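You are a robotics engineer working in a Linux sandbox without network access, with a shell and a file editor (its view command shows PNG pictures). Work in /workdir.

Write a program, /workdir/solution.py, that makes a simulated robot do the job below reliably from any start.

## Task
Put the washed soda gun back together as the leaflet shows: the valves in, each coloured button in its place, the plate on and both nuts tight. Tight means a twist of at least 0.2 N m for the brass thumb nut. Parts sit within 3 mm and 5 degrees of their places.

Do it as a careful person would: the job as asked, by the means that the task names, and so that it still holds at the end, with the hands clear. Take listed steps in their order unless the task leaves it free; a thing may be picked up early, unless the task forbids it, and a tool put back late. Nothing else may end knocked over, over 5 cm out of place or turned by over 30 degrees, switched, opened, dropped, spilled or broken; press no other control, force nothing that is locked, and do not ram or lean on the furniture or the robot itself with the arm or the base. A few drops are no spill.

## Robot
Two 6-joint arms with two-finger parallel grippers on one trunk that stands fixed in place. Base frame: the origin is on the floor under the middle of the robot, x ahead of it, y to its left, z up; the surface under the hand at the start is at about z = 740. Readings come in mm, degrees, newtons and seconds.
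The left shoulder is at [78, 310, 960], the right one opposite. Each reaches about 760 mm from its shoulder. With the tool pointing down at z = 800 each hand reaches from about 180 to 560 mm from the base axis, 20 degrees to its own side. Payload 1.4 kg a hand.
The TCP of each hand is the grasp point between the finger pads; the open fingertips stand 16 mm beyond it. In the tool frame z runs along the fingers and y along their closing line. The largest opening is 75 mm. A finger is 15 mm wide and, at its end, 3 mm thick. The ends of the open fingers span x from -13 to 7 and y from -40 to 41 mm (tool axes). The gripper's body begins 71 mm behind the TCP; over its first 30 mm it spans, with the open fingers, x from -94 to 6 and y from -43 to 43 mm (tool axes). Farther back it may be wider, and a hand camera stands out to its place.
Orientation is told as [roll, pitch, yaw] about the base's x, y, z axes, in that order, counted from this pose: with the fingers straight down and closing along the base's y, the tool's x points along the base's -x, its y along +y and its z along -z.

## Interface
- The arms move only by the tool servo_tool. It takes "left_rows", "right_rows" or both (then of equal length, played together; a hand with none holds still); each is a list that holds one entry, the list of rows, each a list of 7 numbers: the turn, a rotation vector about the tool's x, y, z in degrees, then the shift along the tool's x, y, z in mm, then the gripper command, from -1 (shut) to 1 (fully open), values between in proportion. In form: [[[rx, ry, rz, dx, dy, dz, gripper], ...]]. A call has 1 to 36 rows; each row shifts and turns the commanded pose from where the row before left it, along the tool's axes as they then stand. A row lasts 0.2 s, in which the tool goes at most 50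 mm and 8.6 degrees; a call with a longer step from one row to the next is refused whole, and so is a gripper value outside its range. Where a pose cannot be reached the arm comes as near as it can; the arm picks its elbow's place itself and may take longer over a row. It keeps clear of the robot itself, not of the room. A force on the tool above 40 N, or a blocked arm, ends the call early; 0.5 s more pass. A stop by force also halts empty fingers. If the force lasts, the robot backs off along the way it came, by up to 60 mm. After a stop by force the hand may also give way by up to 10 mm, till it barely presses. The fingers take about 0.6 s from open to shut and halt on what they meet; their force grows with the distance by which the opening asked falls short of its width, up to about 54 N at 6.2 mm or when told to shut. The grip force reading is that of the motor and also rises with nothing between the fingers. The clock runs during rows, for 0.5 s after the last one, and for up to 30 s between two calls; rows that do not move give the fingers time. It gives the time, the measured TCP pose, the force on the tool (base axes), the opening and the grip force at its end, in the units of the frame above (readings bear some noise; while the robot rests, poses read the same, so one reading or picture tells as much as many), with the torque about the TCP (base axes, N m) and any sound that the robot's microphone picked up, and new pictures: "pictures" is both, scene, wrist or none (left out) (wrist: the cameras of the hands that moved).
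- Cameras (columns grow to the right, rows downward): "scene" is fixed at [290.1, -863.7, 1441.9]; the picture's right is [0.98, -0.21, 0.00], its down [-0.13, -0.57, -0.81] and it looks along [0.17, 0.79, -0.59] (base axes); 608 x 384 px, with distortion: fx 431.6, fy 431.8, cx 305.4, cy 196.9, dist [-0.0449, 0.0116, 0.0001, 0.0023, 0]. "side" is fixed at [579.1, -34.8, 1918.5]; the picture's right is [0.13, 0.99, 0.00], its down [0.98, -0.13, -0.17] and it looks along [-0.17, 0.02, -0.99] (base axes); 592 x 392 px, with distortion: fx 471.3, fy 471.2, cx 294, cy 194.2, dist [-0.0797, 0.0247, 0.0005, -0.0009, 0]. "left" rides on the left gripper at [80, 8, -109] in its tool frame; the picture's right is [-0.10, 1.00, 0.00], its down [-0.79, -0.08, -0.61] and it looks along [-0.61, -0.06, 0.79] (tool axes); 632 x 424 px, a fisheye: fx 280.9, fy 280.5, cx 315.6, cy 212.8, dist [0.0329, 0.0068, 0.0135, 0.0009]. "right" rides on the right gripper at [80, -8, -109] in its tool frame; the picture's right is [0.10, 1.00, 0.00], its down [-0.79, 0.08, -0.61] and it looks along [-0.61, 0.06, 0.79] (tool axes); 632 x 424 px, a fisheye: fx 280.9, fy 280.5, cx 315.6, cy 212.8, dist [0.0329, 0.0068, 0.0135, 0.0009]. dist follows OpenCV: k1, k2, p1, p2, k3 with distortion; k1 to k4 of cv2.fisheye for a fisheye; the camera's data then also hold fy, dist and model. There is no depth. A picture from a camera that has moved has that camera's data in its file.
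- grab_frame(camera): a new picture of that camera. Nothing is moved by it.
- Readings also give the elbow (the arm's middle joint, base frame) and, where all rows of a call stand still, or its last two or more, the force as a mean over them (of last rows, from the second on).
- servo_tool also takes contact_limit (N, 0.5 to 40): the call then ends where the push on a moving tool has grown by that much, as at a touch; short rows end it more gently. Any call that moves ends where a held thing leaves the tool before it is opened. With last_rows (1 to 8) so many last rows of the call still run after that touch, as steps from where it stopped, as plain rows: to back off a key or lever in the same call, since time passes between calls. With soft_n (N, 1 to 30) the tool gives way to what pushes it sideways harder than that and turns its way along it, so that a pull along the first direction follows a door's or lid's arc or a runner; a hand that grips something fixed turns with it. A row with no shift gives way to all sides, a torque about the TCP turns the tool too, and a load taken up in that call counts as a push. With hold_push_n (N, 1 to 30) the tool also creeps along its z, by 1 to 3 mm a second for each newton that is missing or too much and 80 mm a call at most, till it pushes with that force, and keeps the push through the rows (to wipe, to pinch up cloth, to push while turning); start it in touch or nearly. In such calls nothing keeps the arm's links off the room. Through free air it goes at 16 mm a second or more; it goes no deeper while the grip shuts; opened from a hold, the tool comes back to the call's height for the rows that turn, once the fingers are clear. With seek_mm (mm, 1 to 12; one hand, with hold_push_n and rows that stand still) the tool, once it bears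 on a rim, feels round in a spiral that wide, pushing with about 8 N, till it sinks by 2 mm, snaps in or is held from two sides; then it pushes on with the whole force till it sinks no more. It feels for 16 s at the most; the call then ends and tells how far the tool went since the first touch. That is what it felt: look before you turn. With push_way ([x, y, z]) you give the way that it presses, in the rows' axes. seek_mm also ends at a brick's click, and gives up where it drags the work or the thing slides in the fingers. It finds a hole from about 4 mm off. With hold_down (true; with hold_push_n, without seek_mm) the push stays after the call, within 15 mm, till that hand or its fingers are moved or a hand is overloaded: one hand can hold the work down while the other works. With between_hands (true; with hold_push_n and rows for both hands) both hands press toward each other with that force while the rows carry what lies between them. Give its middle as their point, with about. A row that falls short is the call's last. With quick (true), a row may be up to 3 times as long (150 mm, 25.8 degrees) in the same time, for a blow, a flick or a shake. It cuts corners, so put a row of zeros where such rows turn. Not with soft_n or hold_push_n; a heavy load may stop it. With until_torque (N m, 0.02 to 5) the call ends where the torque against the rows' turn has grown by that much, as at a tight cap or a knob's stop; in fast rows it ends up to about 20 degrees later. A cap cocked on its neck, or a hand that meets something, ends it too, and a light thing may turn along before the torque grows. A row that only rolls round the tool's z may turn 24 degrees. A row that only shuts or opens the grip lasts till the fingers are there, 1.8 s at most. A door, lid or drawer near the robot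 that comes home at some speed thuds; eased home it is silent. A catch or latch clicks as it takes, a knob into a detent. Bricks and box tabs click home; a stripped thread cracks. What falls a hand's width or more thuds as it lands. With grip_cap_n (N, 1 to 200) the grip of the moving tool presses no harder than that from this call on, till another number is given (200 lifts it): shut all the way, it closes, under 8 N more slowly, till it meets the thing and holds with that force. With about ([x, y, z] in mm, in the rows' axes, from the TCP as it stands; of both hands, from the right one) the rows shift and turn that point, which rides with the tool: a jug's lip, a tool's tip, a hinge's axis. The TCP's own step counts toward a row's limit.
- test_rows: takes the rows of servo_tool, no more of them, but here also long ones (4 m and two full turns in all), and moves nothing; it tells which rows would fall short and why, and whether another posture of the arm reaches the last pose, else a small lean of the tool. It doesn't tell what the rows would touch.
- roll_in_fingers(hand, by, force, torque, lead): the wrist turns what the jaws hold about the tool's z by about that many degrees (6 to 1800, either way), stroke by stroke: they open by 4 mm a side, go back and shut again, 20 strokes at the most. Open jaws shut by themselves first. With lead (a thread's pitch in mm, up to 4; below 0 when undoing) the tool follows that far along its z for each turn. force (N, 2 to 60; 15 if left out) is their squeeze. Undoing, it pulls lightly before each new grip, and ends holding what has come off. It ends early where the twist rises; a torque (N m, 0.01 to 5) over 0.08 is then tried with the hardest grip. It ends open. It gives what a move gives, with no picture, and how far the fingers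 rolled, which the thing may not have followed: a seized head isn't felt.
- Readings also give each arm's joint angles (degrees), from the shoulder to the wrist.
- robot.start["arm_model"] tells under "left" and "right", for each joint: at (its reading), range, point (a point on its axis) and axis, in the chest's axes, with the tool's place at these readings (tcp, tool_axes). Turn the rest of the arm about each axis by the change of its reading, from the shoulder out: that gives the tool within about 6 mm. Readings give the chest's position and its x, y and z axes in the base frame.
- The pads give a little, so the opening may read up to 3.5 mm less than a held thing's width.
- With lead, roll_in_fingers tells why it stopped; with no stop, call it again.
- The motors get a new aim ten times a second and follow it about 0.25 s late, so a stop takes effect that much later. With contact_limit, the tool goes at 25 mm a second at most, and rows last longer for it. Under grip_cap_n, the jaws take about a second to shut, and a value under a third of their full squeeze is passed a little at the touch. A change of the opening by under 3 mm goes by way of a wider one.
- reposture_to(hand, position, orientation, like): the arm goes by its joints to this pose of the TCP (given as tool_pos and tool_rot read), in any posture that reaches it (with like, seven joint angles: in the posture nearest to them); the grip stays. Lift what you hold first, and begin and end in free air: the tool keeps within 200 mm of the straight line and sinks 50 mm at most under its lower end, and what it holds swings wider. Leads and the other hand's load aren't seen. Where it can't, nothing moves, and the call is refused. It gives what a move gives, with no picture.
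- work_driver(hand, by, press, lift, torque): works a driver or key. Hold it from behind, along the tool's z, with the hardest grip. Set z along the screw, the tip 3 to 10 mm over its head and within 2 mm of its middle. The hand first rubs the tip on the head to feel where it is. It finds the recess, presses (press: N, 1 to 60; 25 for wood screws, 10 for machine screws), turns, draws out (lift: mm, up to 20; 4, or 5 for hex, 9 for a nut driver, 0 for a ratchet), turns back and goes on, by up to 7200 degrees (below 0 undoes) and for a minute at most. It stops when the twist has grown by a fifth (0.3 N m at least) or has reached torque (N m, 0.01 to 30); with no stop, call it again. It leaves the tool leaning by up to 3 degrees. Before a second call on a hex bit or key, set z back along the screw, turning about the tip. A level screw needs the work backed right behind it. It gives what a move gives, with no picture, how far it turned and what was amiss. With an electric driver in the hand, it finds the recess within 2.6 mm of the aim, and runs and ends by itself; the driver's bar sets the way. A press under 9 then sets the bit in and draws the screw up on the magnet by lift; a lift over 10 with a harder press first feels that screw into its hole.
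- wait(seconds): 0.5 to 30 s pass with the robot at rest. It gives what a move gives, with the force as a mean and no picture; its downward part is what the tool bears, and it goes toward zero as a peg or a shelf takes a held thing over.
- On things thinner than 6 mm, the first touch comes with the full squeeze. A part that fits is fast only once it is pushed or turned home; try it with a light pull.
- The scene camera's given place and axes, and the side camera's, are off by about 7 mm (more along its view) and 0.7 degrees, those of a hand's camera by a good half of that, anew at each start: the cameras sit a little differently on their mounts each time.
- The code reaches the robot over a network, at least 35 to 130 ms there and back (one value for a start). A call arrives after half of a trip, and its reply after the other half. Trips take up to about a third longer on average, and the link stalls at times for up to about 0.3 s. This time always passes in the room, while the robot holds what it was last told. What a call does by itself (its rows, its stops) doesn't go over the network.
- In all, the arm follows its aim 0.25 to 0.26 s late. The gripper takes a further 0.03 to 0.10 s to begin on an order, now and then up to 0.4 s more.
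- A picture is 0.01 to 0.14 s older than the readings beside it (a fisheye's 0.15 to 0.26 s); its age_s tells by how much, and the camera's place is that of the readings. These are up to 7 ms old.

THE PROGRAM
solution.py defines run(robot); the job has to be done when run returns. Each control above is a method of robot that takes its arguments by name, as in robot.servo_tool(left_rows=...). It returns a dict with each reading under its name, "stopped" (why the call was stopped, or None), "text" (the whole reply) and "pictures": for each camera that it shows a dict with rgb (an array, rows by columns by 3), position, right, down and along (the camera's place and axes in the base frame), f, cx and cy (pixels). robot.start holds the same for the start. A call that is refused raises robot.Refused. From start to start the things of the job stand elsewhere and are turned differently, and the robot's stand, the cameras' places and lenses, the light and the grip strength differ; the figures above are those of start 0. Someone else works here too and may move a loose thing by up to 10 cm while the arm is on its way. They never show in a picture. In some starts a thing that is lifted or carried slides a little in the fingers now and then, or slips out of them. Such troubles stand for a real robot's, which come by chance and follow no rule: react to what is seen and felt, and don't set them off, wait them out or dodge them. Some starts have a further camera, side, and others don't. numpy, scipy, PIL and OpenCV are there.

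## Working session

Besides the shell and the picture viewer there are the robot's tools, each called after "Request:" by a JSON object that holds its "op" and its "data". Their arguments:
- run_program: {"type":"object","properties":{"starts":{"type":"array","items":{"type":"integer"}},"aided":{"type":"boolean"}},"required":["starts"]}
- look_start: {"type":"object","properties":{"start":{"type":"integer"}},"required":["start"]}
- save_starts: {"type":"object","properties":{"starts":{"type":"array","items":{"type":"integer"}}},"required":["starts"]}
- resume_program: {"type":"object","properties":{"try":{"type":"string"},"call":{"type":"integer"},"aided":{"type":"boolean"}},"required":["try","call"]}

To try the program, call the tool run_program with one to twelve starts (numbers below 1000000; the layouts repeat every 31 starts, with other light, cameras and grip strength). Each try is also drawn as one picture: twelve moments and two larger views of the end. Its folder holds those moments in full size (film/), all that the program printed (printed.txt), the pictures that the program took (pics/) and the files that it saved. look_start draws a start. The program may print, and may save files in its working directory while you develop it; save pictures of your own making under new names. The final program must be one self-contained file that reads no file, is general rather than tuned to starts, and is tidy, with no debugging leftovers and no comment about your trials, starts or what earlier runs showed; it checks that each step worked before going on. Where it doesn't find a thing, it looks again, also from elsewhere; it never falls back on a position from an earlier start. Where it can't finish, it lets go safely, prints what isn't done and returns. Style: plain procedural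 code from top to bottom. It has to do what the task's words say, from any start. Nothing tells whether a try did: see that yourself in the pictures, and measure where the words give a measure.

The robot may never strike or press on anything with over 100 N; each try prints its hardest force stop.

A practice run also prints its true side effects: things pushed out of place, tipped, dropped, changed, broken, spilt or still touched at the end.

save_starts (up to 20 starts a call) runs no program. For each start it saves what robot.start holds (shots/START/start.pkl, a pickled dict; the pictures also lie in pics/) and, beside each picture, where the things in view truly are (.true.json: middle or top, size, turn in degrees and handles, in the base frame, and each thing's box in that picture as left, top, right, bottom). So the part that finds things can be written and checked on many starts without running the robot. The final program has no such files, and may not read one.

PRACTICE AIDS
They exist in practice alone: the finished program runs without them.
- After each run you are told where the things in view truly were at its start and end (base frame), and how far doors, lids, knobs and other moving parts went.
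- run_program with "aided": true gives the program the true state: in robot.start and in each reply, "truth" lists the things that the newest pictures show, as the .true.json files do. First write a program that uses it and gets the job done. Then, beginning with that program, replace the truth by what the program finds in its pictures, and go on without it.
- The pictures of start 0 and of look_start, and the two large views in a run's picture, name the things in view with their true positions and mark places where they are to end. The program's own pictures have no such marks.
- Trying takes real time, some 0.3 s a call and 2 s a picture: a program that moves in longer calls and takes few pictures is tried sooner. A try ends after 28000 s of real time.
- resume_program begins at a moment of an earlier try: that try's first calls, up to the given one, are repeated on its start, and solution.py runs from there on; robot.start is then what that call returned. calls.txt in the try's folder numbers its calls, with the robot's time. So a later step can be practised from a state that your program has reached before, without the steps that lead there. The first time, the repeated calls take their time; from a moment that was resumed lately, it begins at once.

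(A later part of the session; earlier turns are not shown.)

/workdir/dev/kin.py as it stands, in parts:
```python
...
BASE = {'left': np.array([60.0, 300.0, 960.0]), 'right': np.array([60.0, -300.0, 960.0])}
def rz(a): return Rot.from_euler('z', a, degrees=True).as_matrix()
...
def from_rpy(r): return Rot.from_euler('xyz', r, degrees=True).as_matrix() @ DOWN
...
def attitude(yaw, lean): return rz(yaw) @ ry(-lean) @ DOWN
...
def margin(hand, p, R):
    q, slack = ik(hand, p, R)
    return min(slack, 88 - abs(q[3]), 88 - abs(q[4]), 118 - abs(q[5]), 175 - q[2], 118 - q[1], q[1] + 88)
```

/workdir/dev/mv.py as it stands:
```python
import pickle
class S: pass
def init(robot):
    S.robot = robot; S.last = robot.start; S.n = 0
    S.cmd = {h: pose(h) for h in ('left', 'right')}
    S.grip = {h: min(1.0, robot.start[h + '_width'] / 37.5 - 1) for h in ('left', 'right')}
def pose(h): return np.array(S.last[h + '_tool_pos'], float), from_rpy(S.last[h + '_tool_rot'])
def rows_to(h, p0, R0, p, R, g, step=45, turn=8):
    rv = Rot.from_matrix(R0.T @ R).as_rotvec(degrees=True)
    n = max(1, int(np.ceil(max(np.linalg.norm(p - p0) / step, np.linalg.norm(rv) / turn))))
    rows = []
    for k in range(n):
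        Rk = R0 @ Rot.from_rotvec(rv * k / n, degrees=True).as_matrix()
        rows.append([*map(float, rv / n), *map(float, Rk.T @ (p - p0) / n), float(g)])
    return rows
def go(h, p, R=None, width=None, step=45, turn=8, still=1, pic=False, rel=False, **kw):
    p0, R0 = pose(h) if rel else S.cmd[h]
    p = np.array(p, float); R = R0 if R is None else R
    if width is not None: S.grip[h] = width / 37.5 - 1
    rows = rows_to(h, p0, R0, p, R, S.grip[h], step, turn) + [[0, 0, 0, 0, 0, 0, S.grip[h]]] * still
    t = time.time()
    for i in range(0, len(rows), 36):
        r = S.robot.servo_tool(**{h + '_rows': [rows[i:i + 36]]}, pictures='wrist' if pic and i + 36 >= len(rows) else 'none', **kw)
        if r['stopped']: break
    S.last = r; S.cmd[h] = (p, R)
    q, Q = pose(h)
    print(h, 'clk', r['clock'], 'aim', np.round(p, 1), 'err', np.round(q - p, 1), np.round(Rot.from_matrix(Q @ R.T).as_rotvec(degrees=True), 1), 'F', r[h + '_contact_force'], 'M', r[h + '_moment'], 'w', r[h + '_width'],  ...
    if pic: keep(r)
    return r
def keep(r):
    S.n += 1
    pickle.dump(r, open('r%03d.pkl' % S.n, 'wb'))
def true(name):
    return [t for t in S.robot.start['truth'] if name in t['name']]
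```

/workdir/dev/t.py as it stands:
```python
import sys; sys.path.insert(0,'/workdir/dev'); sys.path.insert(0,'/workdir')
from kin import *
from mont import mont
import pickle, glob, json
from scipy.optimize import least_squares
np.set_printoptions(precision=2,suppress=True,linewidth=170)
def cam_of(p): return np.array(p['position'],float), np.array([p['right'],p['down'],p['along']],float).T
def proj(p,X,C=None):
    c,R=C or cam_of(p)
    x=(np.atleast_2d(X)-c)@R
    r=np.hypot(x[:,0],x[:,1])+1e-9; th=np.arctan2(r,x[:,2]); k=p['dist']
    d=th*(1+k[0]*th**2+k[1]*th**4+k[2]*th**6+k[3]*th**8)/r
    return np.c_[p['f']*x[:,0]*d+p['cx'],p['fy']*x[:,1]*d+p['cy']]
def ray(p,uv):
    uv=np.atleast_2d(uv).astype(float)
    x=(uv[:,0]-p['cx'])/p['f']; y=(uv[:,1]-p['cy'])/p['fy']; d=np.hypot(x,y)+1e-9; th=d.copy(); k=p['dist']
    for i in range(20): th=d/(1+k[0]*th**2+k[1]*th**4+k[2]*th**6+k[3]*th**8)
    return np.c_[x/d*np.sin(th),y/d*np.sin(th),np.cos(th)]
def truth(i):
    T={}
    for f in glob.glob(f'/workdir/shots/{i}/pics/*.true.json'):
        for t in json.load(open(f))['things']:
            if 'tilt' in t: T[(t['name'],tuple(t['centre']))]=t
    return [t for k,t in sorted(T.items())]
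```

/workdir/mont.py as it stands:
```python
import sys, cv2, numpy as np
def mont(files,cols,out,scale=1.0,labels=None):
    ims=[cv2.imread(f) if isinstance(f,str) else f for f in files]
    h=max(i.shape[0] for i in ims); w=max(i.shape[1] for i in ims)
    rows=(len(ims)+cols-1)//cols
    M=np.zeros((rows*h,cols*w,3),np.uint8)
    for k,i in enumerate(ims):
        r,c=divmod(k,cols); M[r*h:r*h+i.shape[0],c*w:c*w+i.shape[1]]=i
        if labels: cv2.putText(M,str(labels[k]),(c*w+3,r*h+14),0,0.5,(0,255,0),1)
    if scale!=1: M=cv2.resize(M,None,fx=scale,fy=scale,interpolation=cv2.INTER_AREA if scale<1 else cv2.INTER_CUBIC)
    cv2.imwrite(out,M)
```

```bash
cd /workdir; ls runs/005_start0/pics/*.png; python3 - <<'E'
import sys; sys.path.insert(0,'dev')
from t import *
L=lambda n:pickle.load(open(f'runs/005_start0/r{n:03d}.pkl','rb'))
print(L(7)['text'][:600]); print('....'); print(L(8)['text'][-400:]); print([k for k in L(8)])
a=L(1)['pictures']['right']['rgb'][::-1,::-1,::-1]; b=L(2)['pictures']['right']['rgb'][::-1,::-1,::-1]
mont([a.copy(),b.copy()],2,'v/a.png',1.5)
E
```

```text
runs/005_start0/pics/000_left.png
runs/005_start0/pics/000_right.png
runs/005_start0/pics/000_scene.png
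runs/005_start0/pics/000_side.png
runs/005_start0/pics/003_right.png
runs/005_start0/pics/006_right.png
runs/005_start0/pics/011_left.png
runs/005_start0/pics/012_left.png
runs/005_start0/pics/013_left.png
runs/005_start0/pics/016_left.png
runs/005_start0/pics/017_scene.png
runs/005_start0/pics/018_left.png
runs/005_start0/pics/023_left.png
taken
....
ght_tool_rot: [0.4, -0.3, 0.2]
right_contact_force: [0.2, 0.9, 1.0]
right_moment: [0.01, -0.01, -0.03]
right_width: 75.0
right_grasp_force: 0.1
right_joint angles: [-0.2, 2.8, 0.0, 97.2, 79.8, 89.6, -0.4]
right_elbow: [90.0, -300.0, 1221.0]
left joints allow a turn about the tool's z of: [80.0, 0.0]
chest position: [-0.4, -0.1, 959.9]
chest axes: [[1.0, 0.0, 0.0], [0.0, 1.0, 0.0], [0.0, 0.0, 1.0]]
['stopped', 'text', 'clock', 'left_tool_pos', 'left_tool_rot', 'left_contact_force', 'left_moment', 'left_width', 'left_grasp_force', 'left_joint angles', 'left_elbow', 'left hand out of reach, approached as far as the arm can', 'right_tool_pos', 'right_tool_rot', 'right_contact_force', 'right_moment', 'right_width', 'right_grasp_force', 'right_joint angles', 'right_elbow', "left joints allow a turn about the tool's z of", 'chest position', 'chest axes', 'truth', 'pictures']
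```

View /workdir/v/a.png

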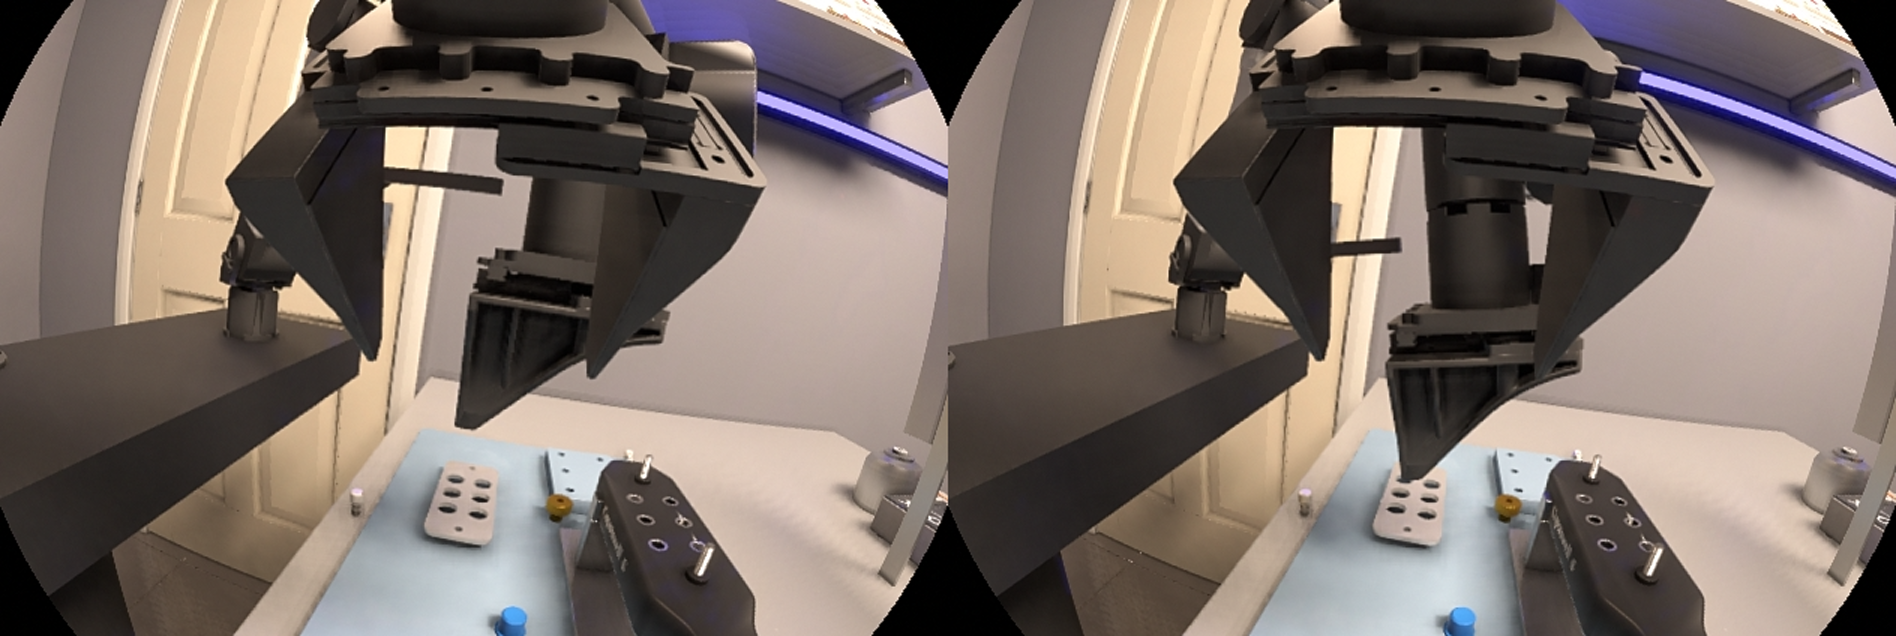

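```bash
cd /workdir; python3 - <<'E'
import sys; sys.path.insert(0,'dev')
from t import *
L=lambda n:pickle.load(open(f'runs/005_start0/r{n:03d}.pkl','rb'))
print(L(8)['left hand out of reach, approached as far as the arm can'])
r=L(1); p=r['pictures']['right']; P=np.array(r['left_tool_pos']); R=from_rpy(r['left_tool_rot'])
s=4
Z,X=np.meshgrid(np.arange(-170,30,1/s),np.arange(130,-110,-1/s),indexing='ij')
W=P+np.c_[X.ravel(),np.full(X.size,-13),Z.ravel()]@R.T
u=proj(p,W).astype(np.float32).reshape(*X.shape,2)
im=cv2.remap((255*(p['rgb'][:,:,::-1]/255.)**0.6).astype(np.uint8),u[...,0],u[...,1],cv2.INTER_CUBIC)
for x in range(-100,130,10): cv2.line(im,((130-x)*s,790),((130-x)*s,800),(0,0,255)); cv2.putText(im,str(x),((130-x)*s-10,785),0,0.35,(0,0,255))
for z in range(-160,30,10): cv2.line(im,(0,(z+170)*s),(10,(z+170)*s),(0,0,255)); cv2.putText(im,str(z),(12,(z+170)*s+4),0,0.35,(0,0,255))
a=cv2.imread('shots/4/pics/000_scene.png')[40:260,80:280]
mont([im,cv2.resize(a,None,fx=3.6,fy=3.6,interpolation=cv2.INTER_CUBIC)],2,'v/a.png')
E
```

```text
row 2 (row 2: joint 4 at its end (1 is at the shoulder); short by 7.0 mm and 0.0 degrees)
```

View /workdir/v/a.png

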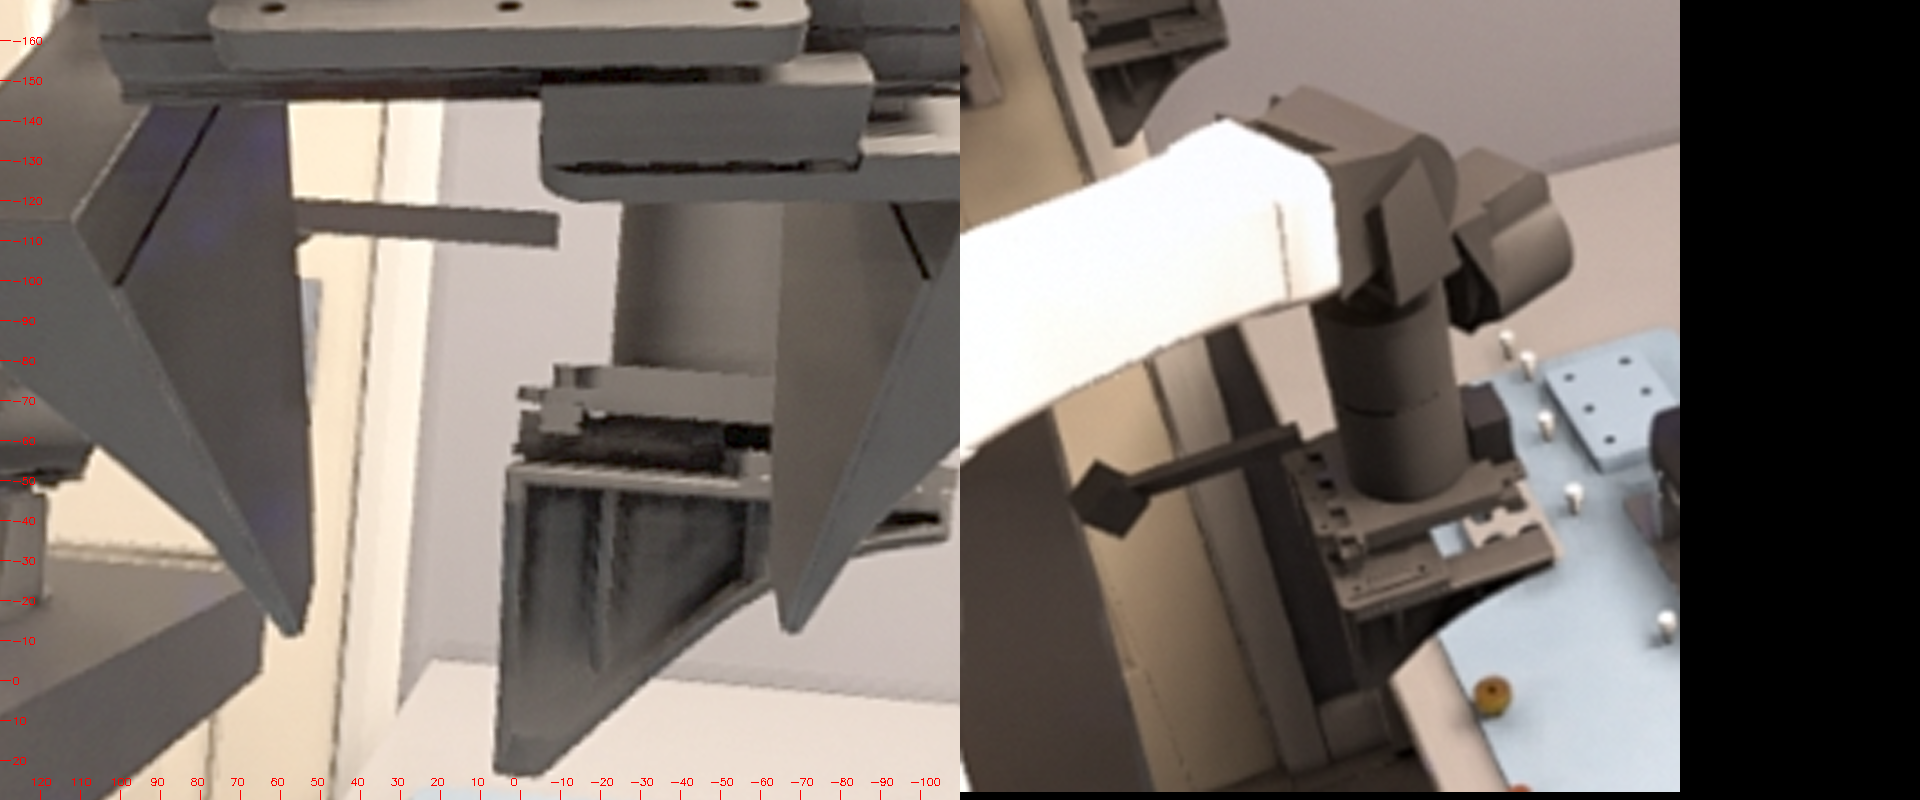

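```bash
cd /workdir; python3 - <<'E'
s=open('dev/mv.py').read()
s=s.replace("class S: pass","class S: pass\nimport builtins\ndef print(*a):\n    with open('log.txt','a') as f: builtins.print(*a,file=f)")
s=s.replace("    q, Q = pose(h)\n","    q, Q = pose(h)\n    for k in r:\n        if not any(k.startswith(x) for x in ('left_','right_','chest','stopped','text','clock','truth','pictures')) and 'joints allow' not in k: print('   NOTE',k,r[k]); S.cmd[h] = (q, Q) if 'reach' in k else S.cmd[h]\n")
open('dev/mv.py','w').write(s)
E
cat > dev/e2.py <<'E'
def body(): print([(t['centre'],t['yaw'],t['tilt']) for t in S.last['truth'] if 'body' in t['name']])
def run(robot):
    init(robot)
    go('right', [300,-300,1000], attitude(0,0))
    go('left', [400,100,930], attitude(-40,10), width=75)
    go('left', [484,90,900], attitude(-90,20), pic=True)
    go('left', [484,68,850], attitude(-90,20), pic=True)
    go('left', [484,60,824], attitude(-90,20), step=10,pic=True)
    go('left', [484,60,824], width=0, still=5)
    go('left', [484,60,870], step=10, still=3, pic=True); body()
    keep(robot.grab_frame(camera='scene'))
    go('left', [450,-30,880], attitude(-90,20), step=15, still=3, pic=True); body()
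    go('left', [475,-60,880], attitude(-90,20), step=15, still=3)
    go('left', [475,-60,826], attitude(-90,20), step=6, still=3)
    go('left', [475,-60,826], width=75, still=5)
    go('left', [450,0,930], pic=True); body()
E
cat dev/kin.py dev/mv.py dev/e2.py > solution.py
```

```text
(no output)
```

Request:
{"op": "run_program", "data": {"starts": [0], "aided": true}}

```text
start 0: the program ran to its end; ended at 23 s after 13 calls; force stops 0; side effects: none; picture: runs/006_start0/film.png
truly, at the start (base frame, mm): soda gun body middle [488.0, 63.0, 805.0], turned -90.0 degrees; gun valve middle [257.0, 177.0, 753.0], turned 56.0 degrees; blue gun button middle [401.0, 66.0, 758.0], turned 94.0 degrees; gun valve middle [578.0, 234.0, 753.0], turned -150.0 degrees; brown gun button middle [314.0, -205.0, 758.0], turned 45.0 degrees; gun valve middle [555.0, 91.0, 763.0], turned -11.0 degrees; yellow gun button middle [557.0, -229.0, 758.0], turned 128.0 degrees; gun valve middle [573.0, 410.0, 745.0], turned -5.0 degrees; green gun button middle [300.0, -24.0, 758.0], turned 55.0 degrees; gun valve middle [363.0, 10.0, 763.0], turned 171.0 degrees; red gun button middle [284.0, -67.0, 758.0], turned 156.0 degrees; gun valve middle [559.0, 185.0, 763.0], turned 4.0 degrees; orange gun button middle [492.0, -308.0, 748.0], turned 2.0 degrees; button plate middle [353.0, 216.0, 761.0], turned -90.0 degrees; brass thumb nut middle [444.0, 219.0, 761.0], turned -23.0 degrees; brass thumb nut middle [373.0, -156.0, 761.0], turned -133.0 degrees
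truly, at the end (base frame, mm): soda gun body middle [455.0, -10.0, 805.0], turned -86.0 degrees; gun valve middle [257.0, 177.0, 753.0], turned 56.0 degrees; blue gun button middle [393.0, 64.0, 758.0], turned 85.0 degrees; gun valve middle [578.0, 234.0, 753.0], turned -150.0 degrees; brown gun button middle [314.0, -205.0, 758.0], turned 45.0 degrees; gun valve middle [555.0, 91.0, 763.0], turned -11.0 degrees; yellow gun button middle [557.0, -229.0, 758.0], turned 128.0 degrees; gun valve middle [573.0, 410.0, 745.0], turned -5.0 degrees; green gun button middle [300.0, -24.0, 758.0], turned 55.0 degrees; gun valve middle [363.0, 10.0, 763.0], turned 171.0 degrees; red gun button middle [284.0, -67.0, 758.0], turned 156.0 degrees; gun valve middle [559.0, 185.0, 763.0], turned 4.0 degrees; orange gun button middle [492.0, -308.0, 748.0], turned 2.0 degrees; button plate middle [353.0, 215.0, 761.0], turned -90.0 degrees; brass thumb nut middle [444.0, 219.0, 761.0], turned -23.0 degrees; brass thumb nut middle [373.0, -156.0, 761.0], turned -133.0 degrees
```

```bash
cd /workdir; cat runs/006_start0/log.txt
```

```text
right clk 1.6 aim [ 300. -300. 1000.] err [ 1.8 -1.8 -1. ] [-0.2  0.6 -0.1] F [1.7, 0.1, -0.6] M [-0.01, -0.01, -0.03] w 75.0 0.0 None dt 1.5
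left clk 4.2 aim [400. 100. 930.] err [1.2 1.3 2.8] [-0.1 -0.2  0.1] F [-2.3, 2.2, -0.9] M [-0.01, 0.0, -0.03] w 75.0 0.0 None dt 2.0
left clk 6.4 aim [484.  90. 900.] err [-0.3  0.4  2.9] [ 0.2 -0.4  0.3] F [-2.8, 1.1, -0.8] M [0.01, -0.02, -0.01] w 75.0 0.1 None dt 4.5
left clk 7.5 aim [484.  68. 850.] err [0.8 1.3 6.2] [-0.2 -0.7 -0.1] F [0.9, -0.1, 1.4] M [-0.01, 0.0, -0.03] w 75.0 0.0 None dt 2.9
left clk 8.9 aim [484.  60. 824.] err [2.5 0.9 6.3] [-0.3 -0.7 -0.2] F [0.8, 0.5, 0.8] M [0.0, -0.03, -0.01] w 75.0 0.2 None dt 3.4
left clk 10.9 aim [484.  60. 824.] err [2.9 0.7 5.7] [-0.4 -0.8 -0.1] F [1.3, 0.8, 3.0] M [0.07, 0.23, -0.12] w 63.7 53.8 None dt 4.6
left clk 13.1 aim [484.  60. 870.] err [ -1.8   3.8 -37.2] [ 1.3  1.3 -1.4] F [-3.2, 1.8, -13.9] M [-0.33, -0.38, -0.08] w 63.6 53.6 None dt 7.2
[([483.0, 65.0, 806.0], -91.0, 1)]
left clk 15.8 aim [450. -30. 880.] err [  1.9  28.9 -44.8] [7.1 1.7 1.4] F [-2.9, 5.7, -13.8] M [-0.04, -0.43, 0.09] w 63.6 53.6 None dt 10.5
[([452.0, 4.0, 806.0], -88.0, 1)]
   NOTE left hand out of reach, approached as far as the arm can row 3 (row 3: the arm can't take that pose from this posture; short by 12.0 mm and 0.0 degrees)
left clk 17.0 aim [475. -60. 880.] err [-16.5  49.4 -42.3] [9.  5.1 2.3] F [-2.8, 7.6, -10.6] M [-0.29, -0.33, 0.13] w 63.6 53.7 None dt 4.1
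left clk 19.9 aim [475. -60. 826.] err [-15.4  42.9  10.6] [8.5 4.6 2.6] F [-1.1, 11.6, -4.8] M [0.15, -0.22, 0.09] w 63.6 53.6 None dt 9.0
left clk 21.9 aim [475. -60. 826.] err [  1.6 -38.1  35.5] [-6.9 -4.  -2.2] F [0.1, -0.3, -0.6] M [0.06, 0.0, 0.02] w 74.9 0.0 None dt 3.1
left clk 23.3 aim [450.   0. 930.] err [  4.2 -29.7  31.7] [-8.7 -5.2 -2. ] F [3.1, -2.8, 1.3] M [0.03, -0.02, 0.03] w 74.9 0.0 None dt 3.4
[([455.0, -10.0, 805.0], -86.0, 0)]
```

View /workdir/runs/006_start0/film.png

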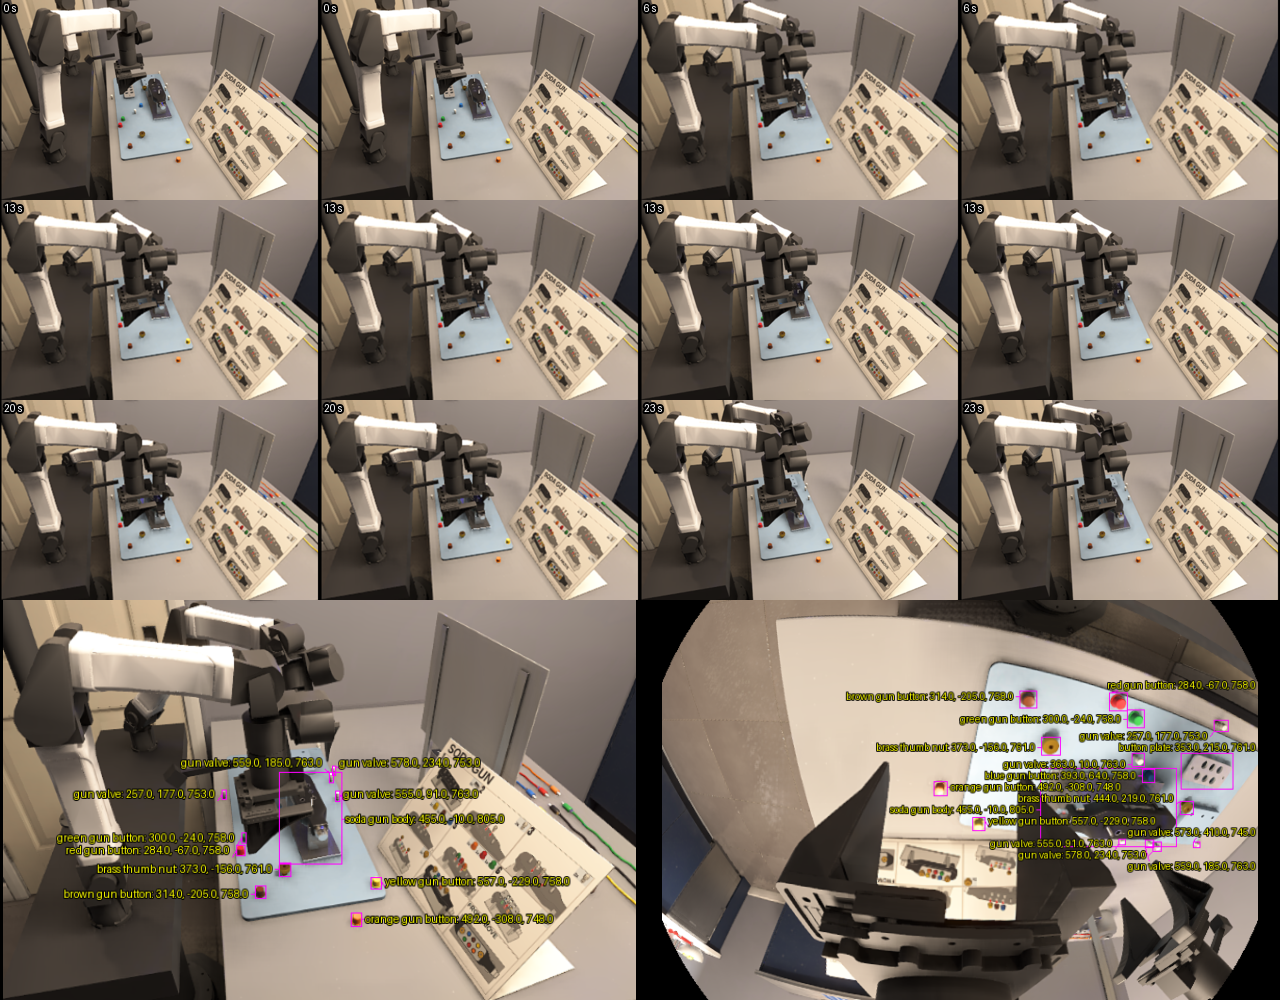

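```bash
cd /workdir; cat > dev/e3.py <<'E'
def hand_points(w):
    P=[]
    for z,xb in ((16,-4),(5,-16),(-7,-30),(-20,-45),(-32,-60),(-50,-94),(-85,-94)):
        t=3+0.26*(16-max(z,-50))
        for x in np.linspace(7,xb,2+int((7-xb)/15)):
            for s in (-1,1): P+= [(x,s*w/2,z),(x,s*(w/2+t),z)]
    P+=[(88+a,b,-119+c) for a in(-18,18) for b in (-22,22) for c in (-18,18)]
    return np.array(P,float)
def gun_clear(p,R,w):
    g=true('body')[0]; X=(hand_points(w)@R.T+p-g['centre'])@rz(g['yaw'])
    d=np.abs(X)-[127,45,55]
    return (np.linalg.norm(np.maximum(d,0),axis=1)+np.minimum(d.max(1),0)).min()
def both(l,r,w):
    rows={}
    for h,(p,R) in (('left',l),('right',r)):
        S.grip[h]=w/37.5-1
        rows[h]=rows_to(h,*S.cmd[h],np.array(p,float),R,S.grip[h]); S.cmd[h]=(np.array(p,float),R)
    n=max(map(len,rows.values()))+2
    for h in rows: rows[h]+=[[0,0,0,0,0,0,S.grip[h]]]*(n-len(rows[h]))
    S.last=S.robot.servo_tool(left_rows=[rows['left']],right_rows=[rows['right']],pictures='wrist'); S.last['tag']='survey'; keep(S.last)
def run(robot):
    init(robot); rng=np.random.default_rng(int(robot.start['left_tool_pos'][0]*10))
    keep(robot.start)
    A=attitude
    both(([290,330,980],A(0,5)),([300,-100,980],A(20,5)),0)
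    both(([440,330,970],A(0,12)),([450,-100,970],A(20,12)),0)
    both(([450,100,970],A(-20,12)),([440,-330,970],A(0,12)),0)
    both(([300,100,980],A(-20,5)),([290,-330,980],A(0,5)),0)
    home={'left':[280,340,980],'right':[280,-340,980]}
    go('left',home['left'],A(0,0))
    T=[t for t in truth_all(robot) if t['size'][0]<100]
    odd=[t for t in T if t['tilt']>10]; rest=[t for t in T if t['tilt']<=10]; rng.shuffle(rest)
    T=odd+odd+rest[:10-len(odd)]+true('plate')+true('body')*4
    for h in ('left','right'):
        for k,t in enumerate(T):
            c=np.array(t['centre']); d={a:np.linalg.norm((c-BASE[a])[:2]) for a in BASE}
            if (min(d,key=d.get)!=h if 'body' not in t['name'] else (k%2==0)!=(h=='left')): continue
            az=np.degrees(np.arctan2(*(c-BASE[h])[1::-1]))
            for n in range(300):
                R=A(az+rng.uniform(-50,50),rng.uniform(5,25+n/10)); up=rng.uniform(35,70)+n/6+(45 if 'body' in t['name'] else 0)
                p=c+[0,0,up]-(n/8)*np.array([np.cos(np.radians(az)),np.sin(np.radians(az)),0])
                top=np.r_[p[:2],930]-np.r_[(p-BASE[h])[:2]*0.04,0]
                if margin(h,p,R)>4 and margin(h,top,R)>4 and gun_clear(p,R,45)>18 and gun_clear(top,R,45)>18: break
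            else: continue
            go(h,top,R,width=45,still=0)
            r=go(h,p,R,still=0); S.last=r=robot.servo_tool(**{h+'_rows':[[[0,0,0,0,0,0,S.grip[h]]]]},pictures='wrist'); r['tag']=t; keep(r)
            go(h,top,R,still=0)
        go(h,home[h],A(0,0))
def truth_all(robot): return [t for t in robot.start['truth'] if 'tilt' in t]
E
cat dev/kin.py dev/mv.py dev/e3.py > solution.py
```

```text
(no output)
```

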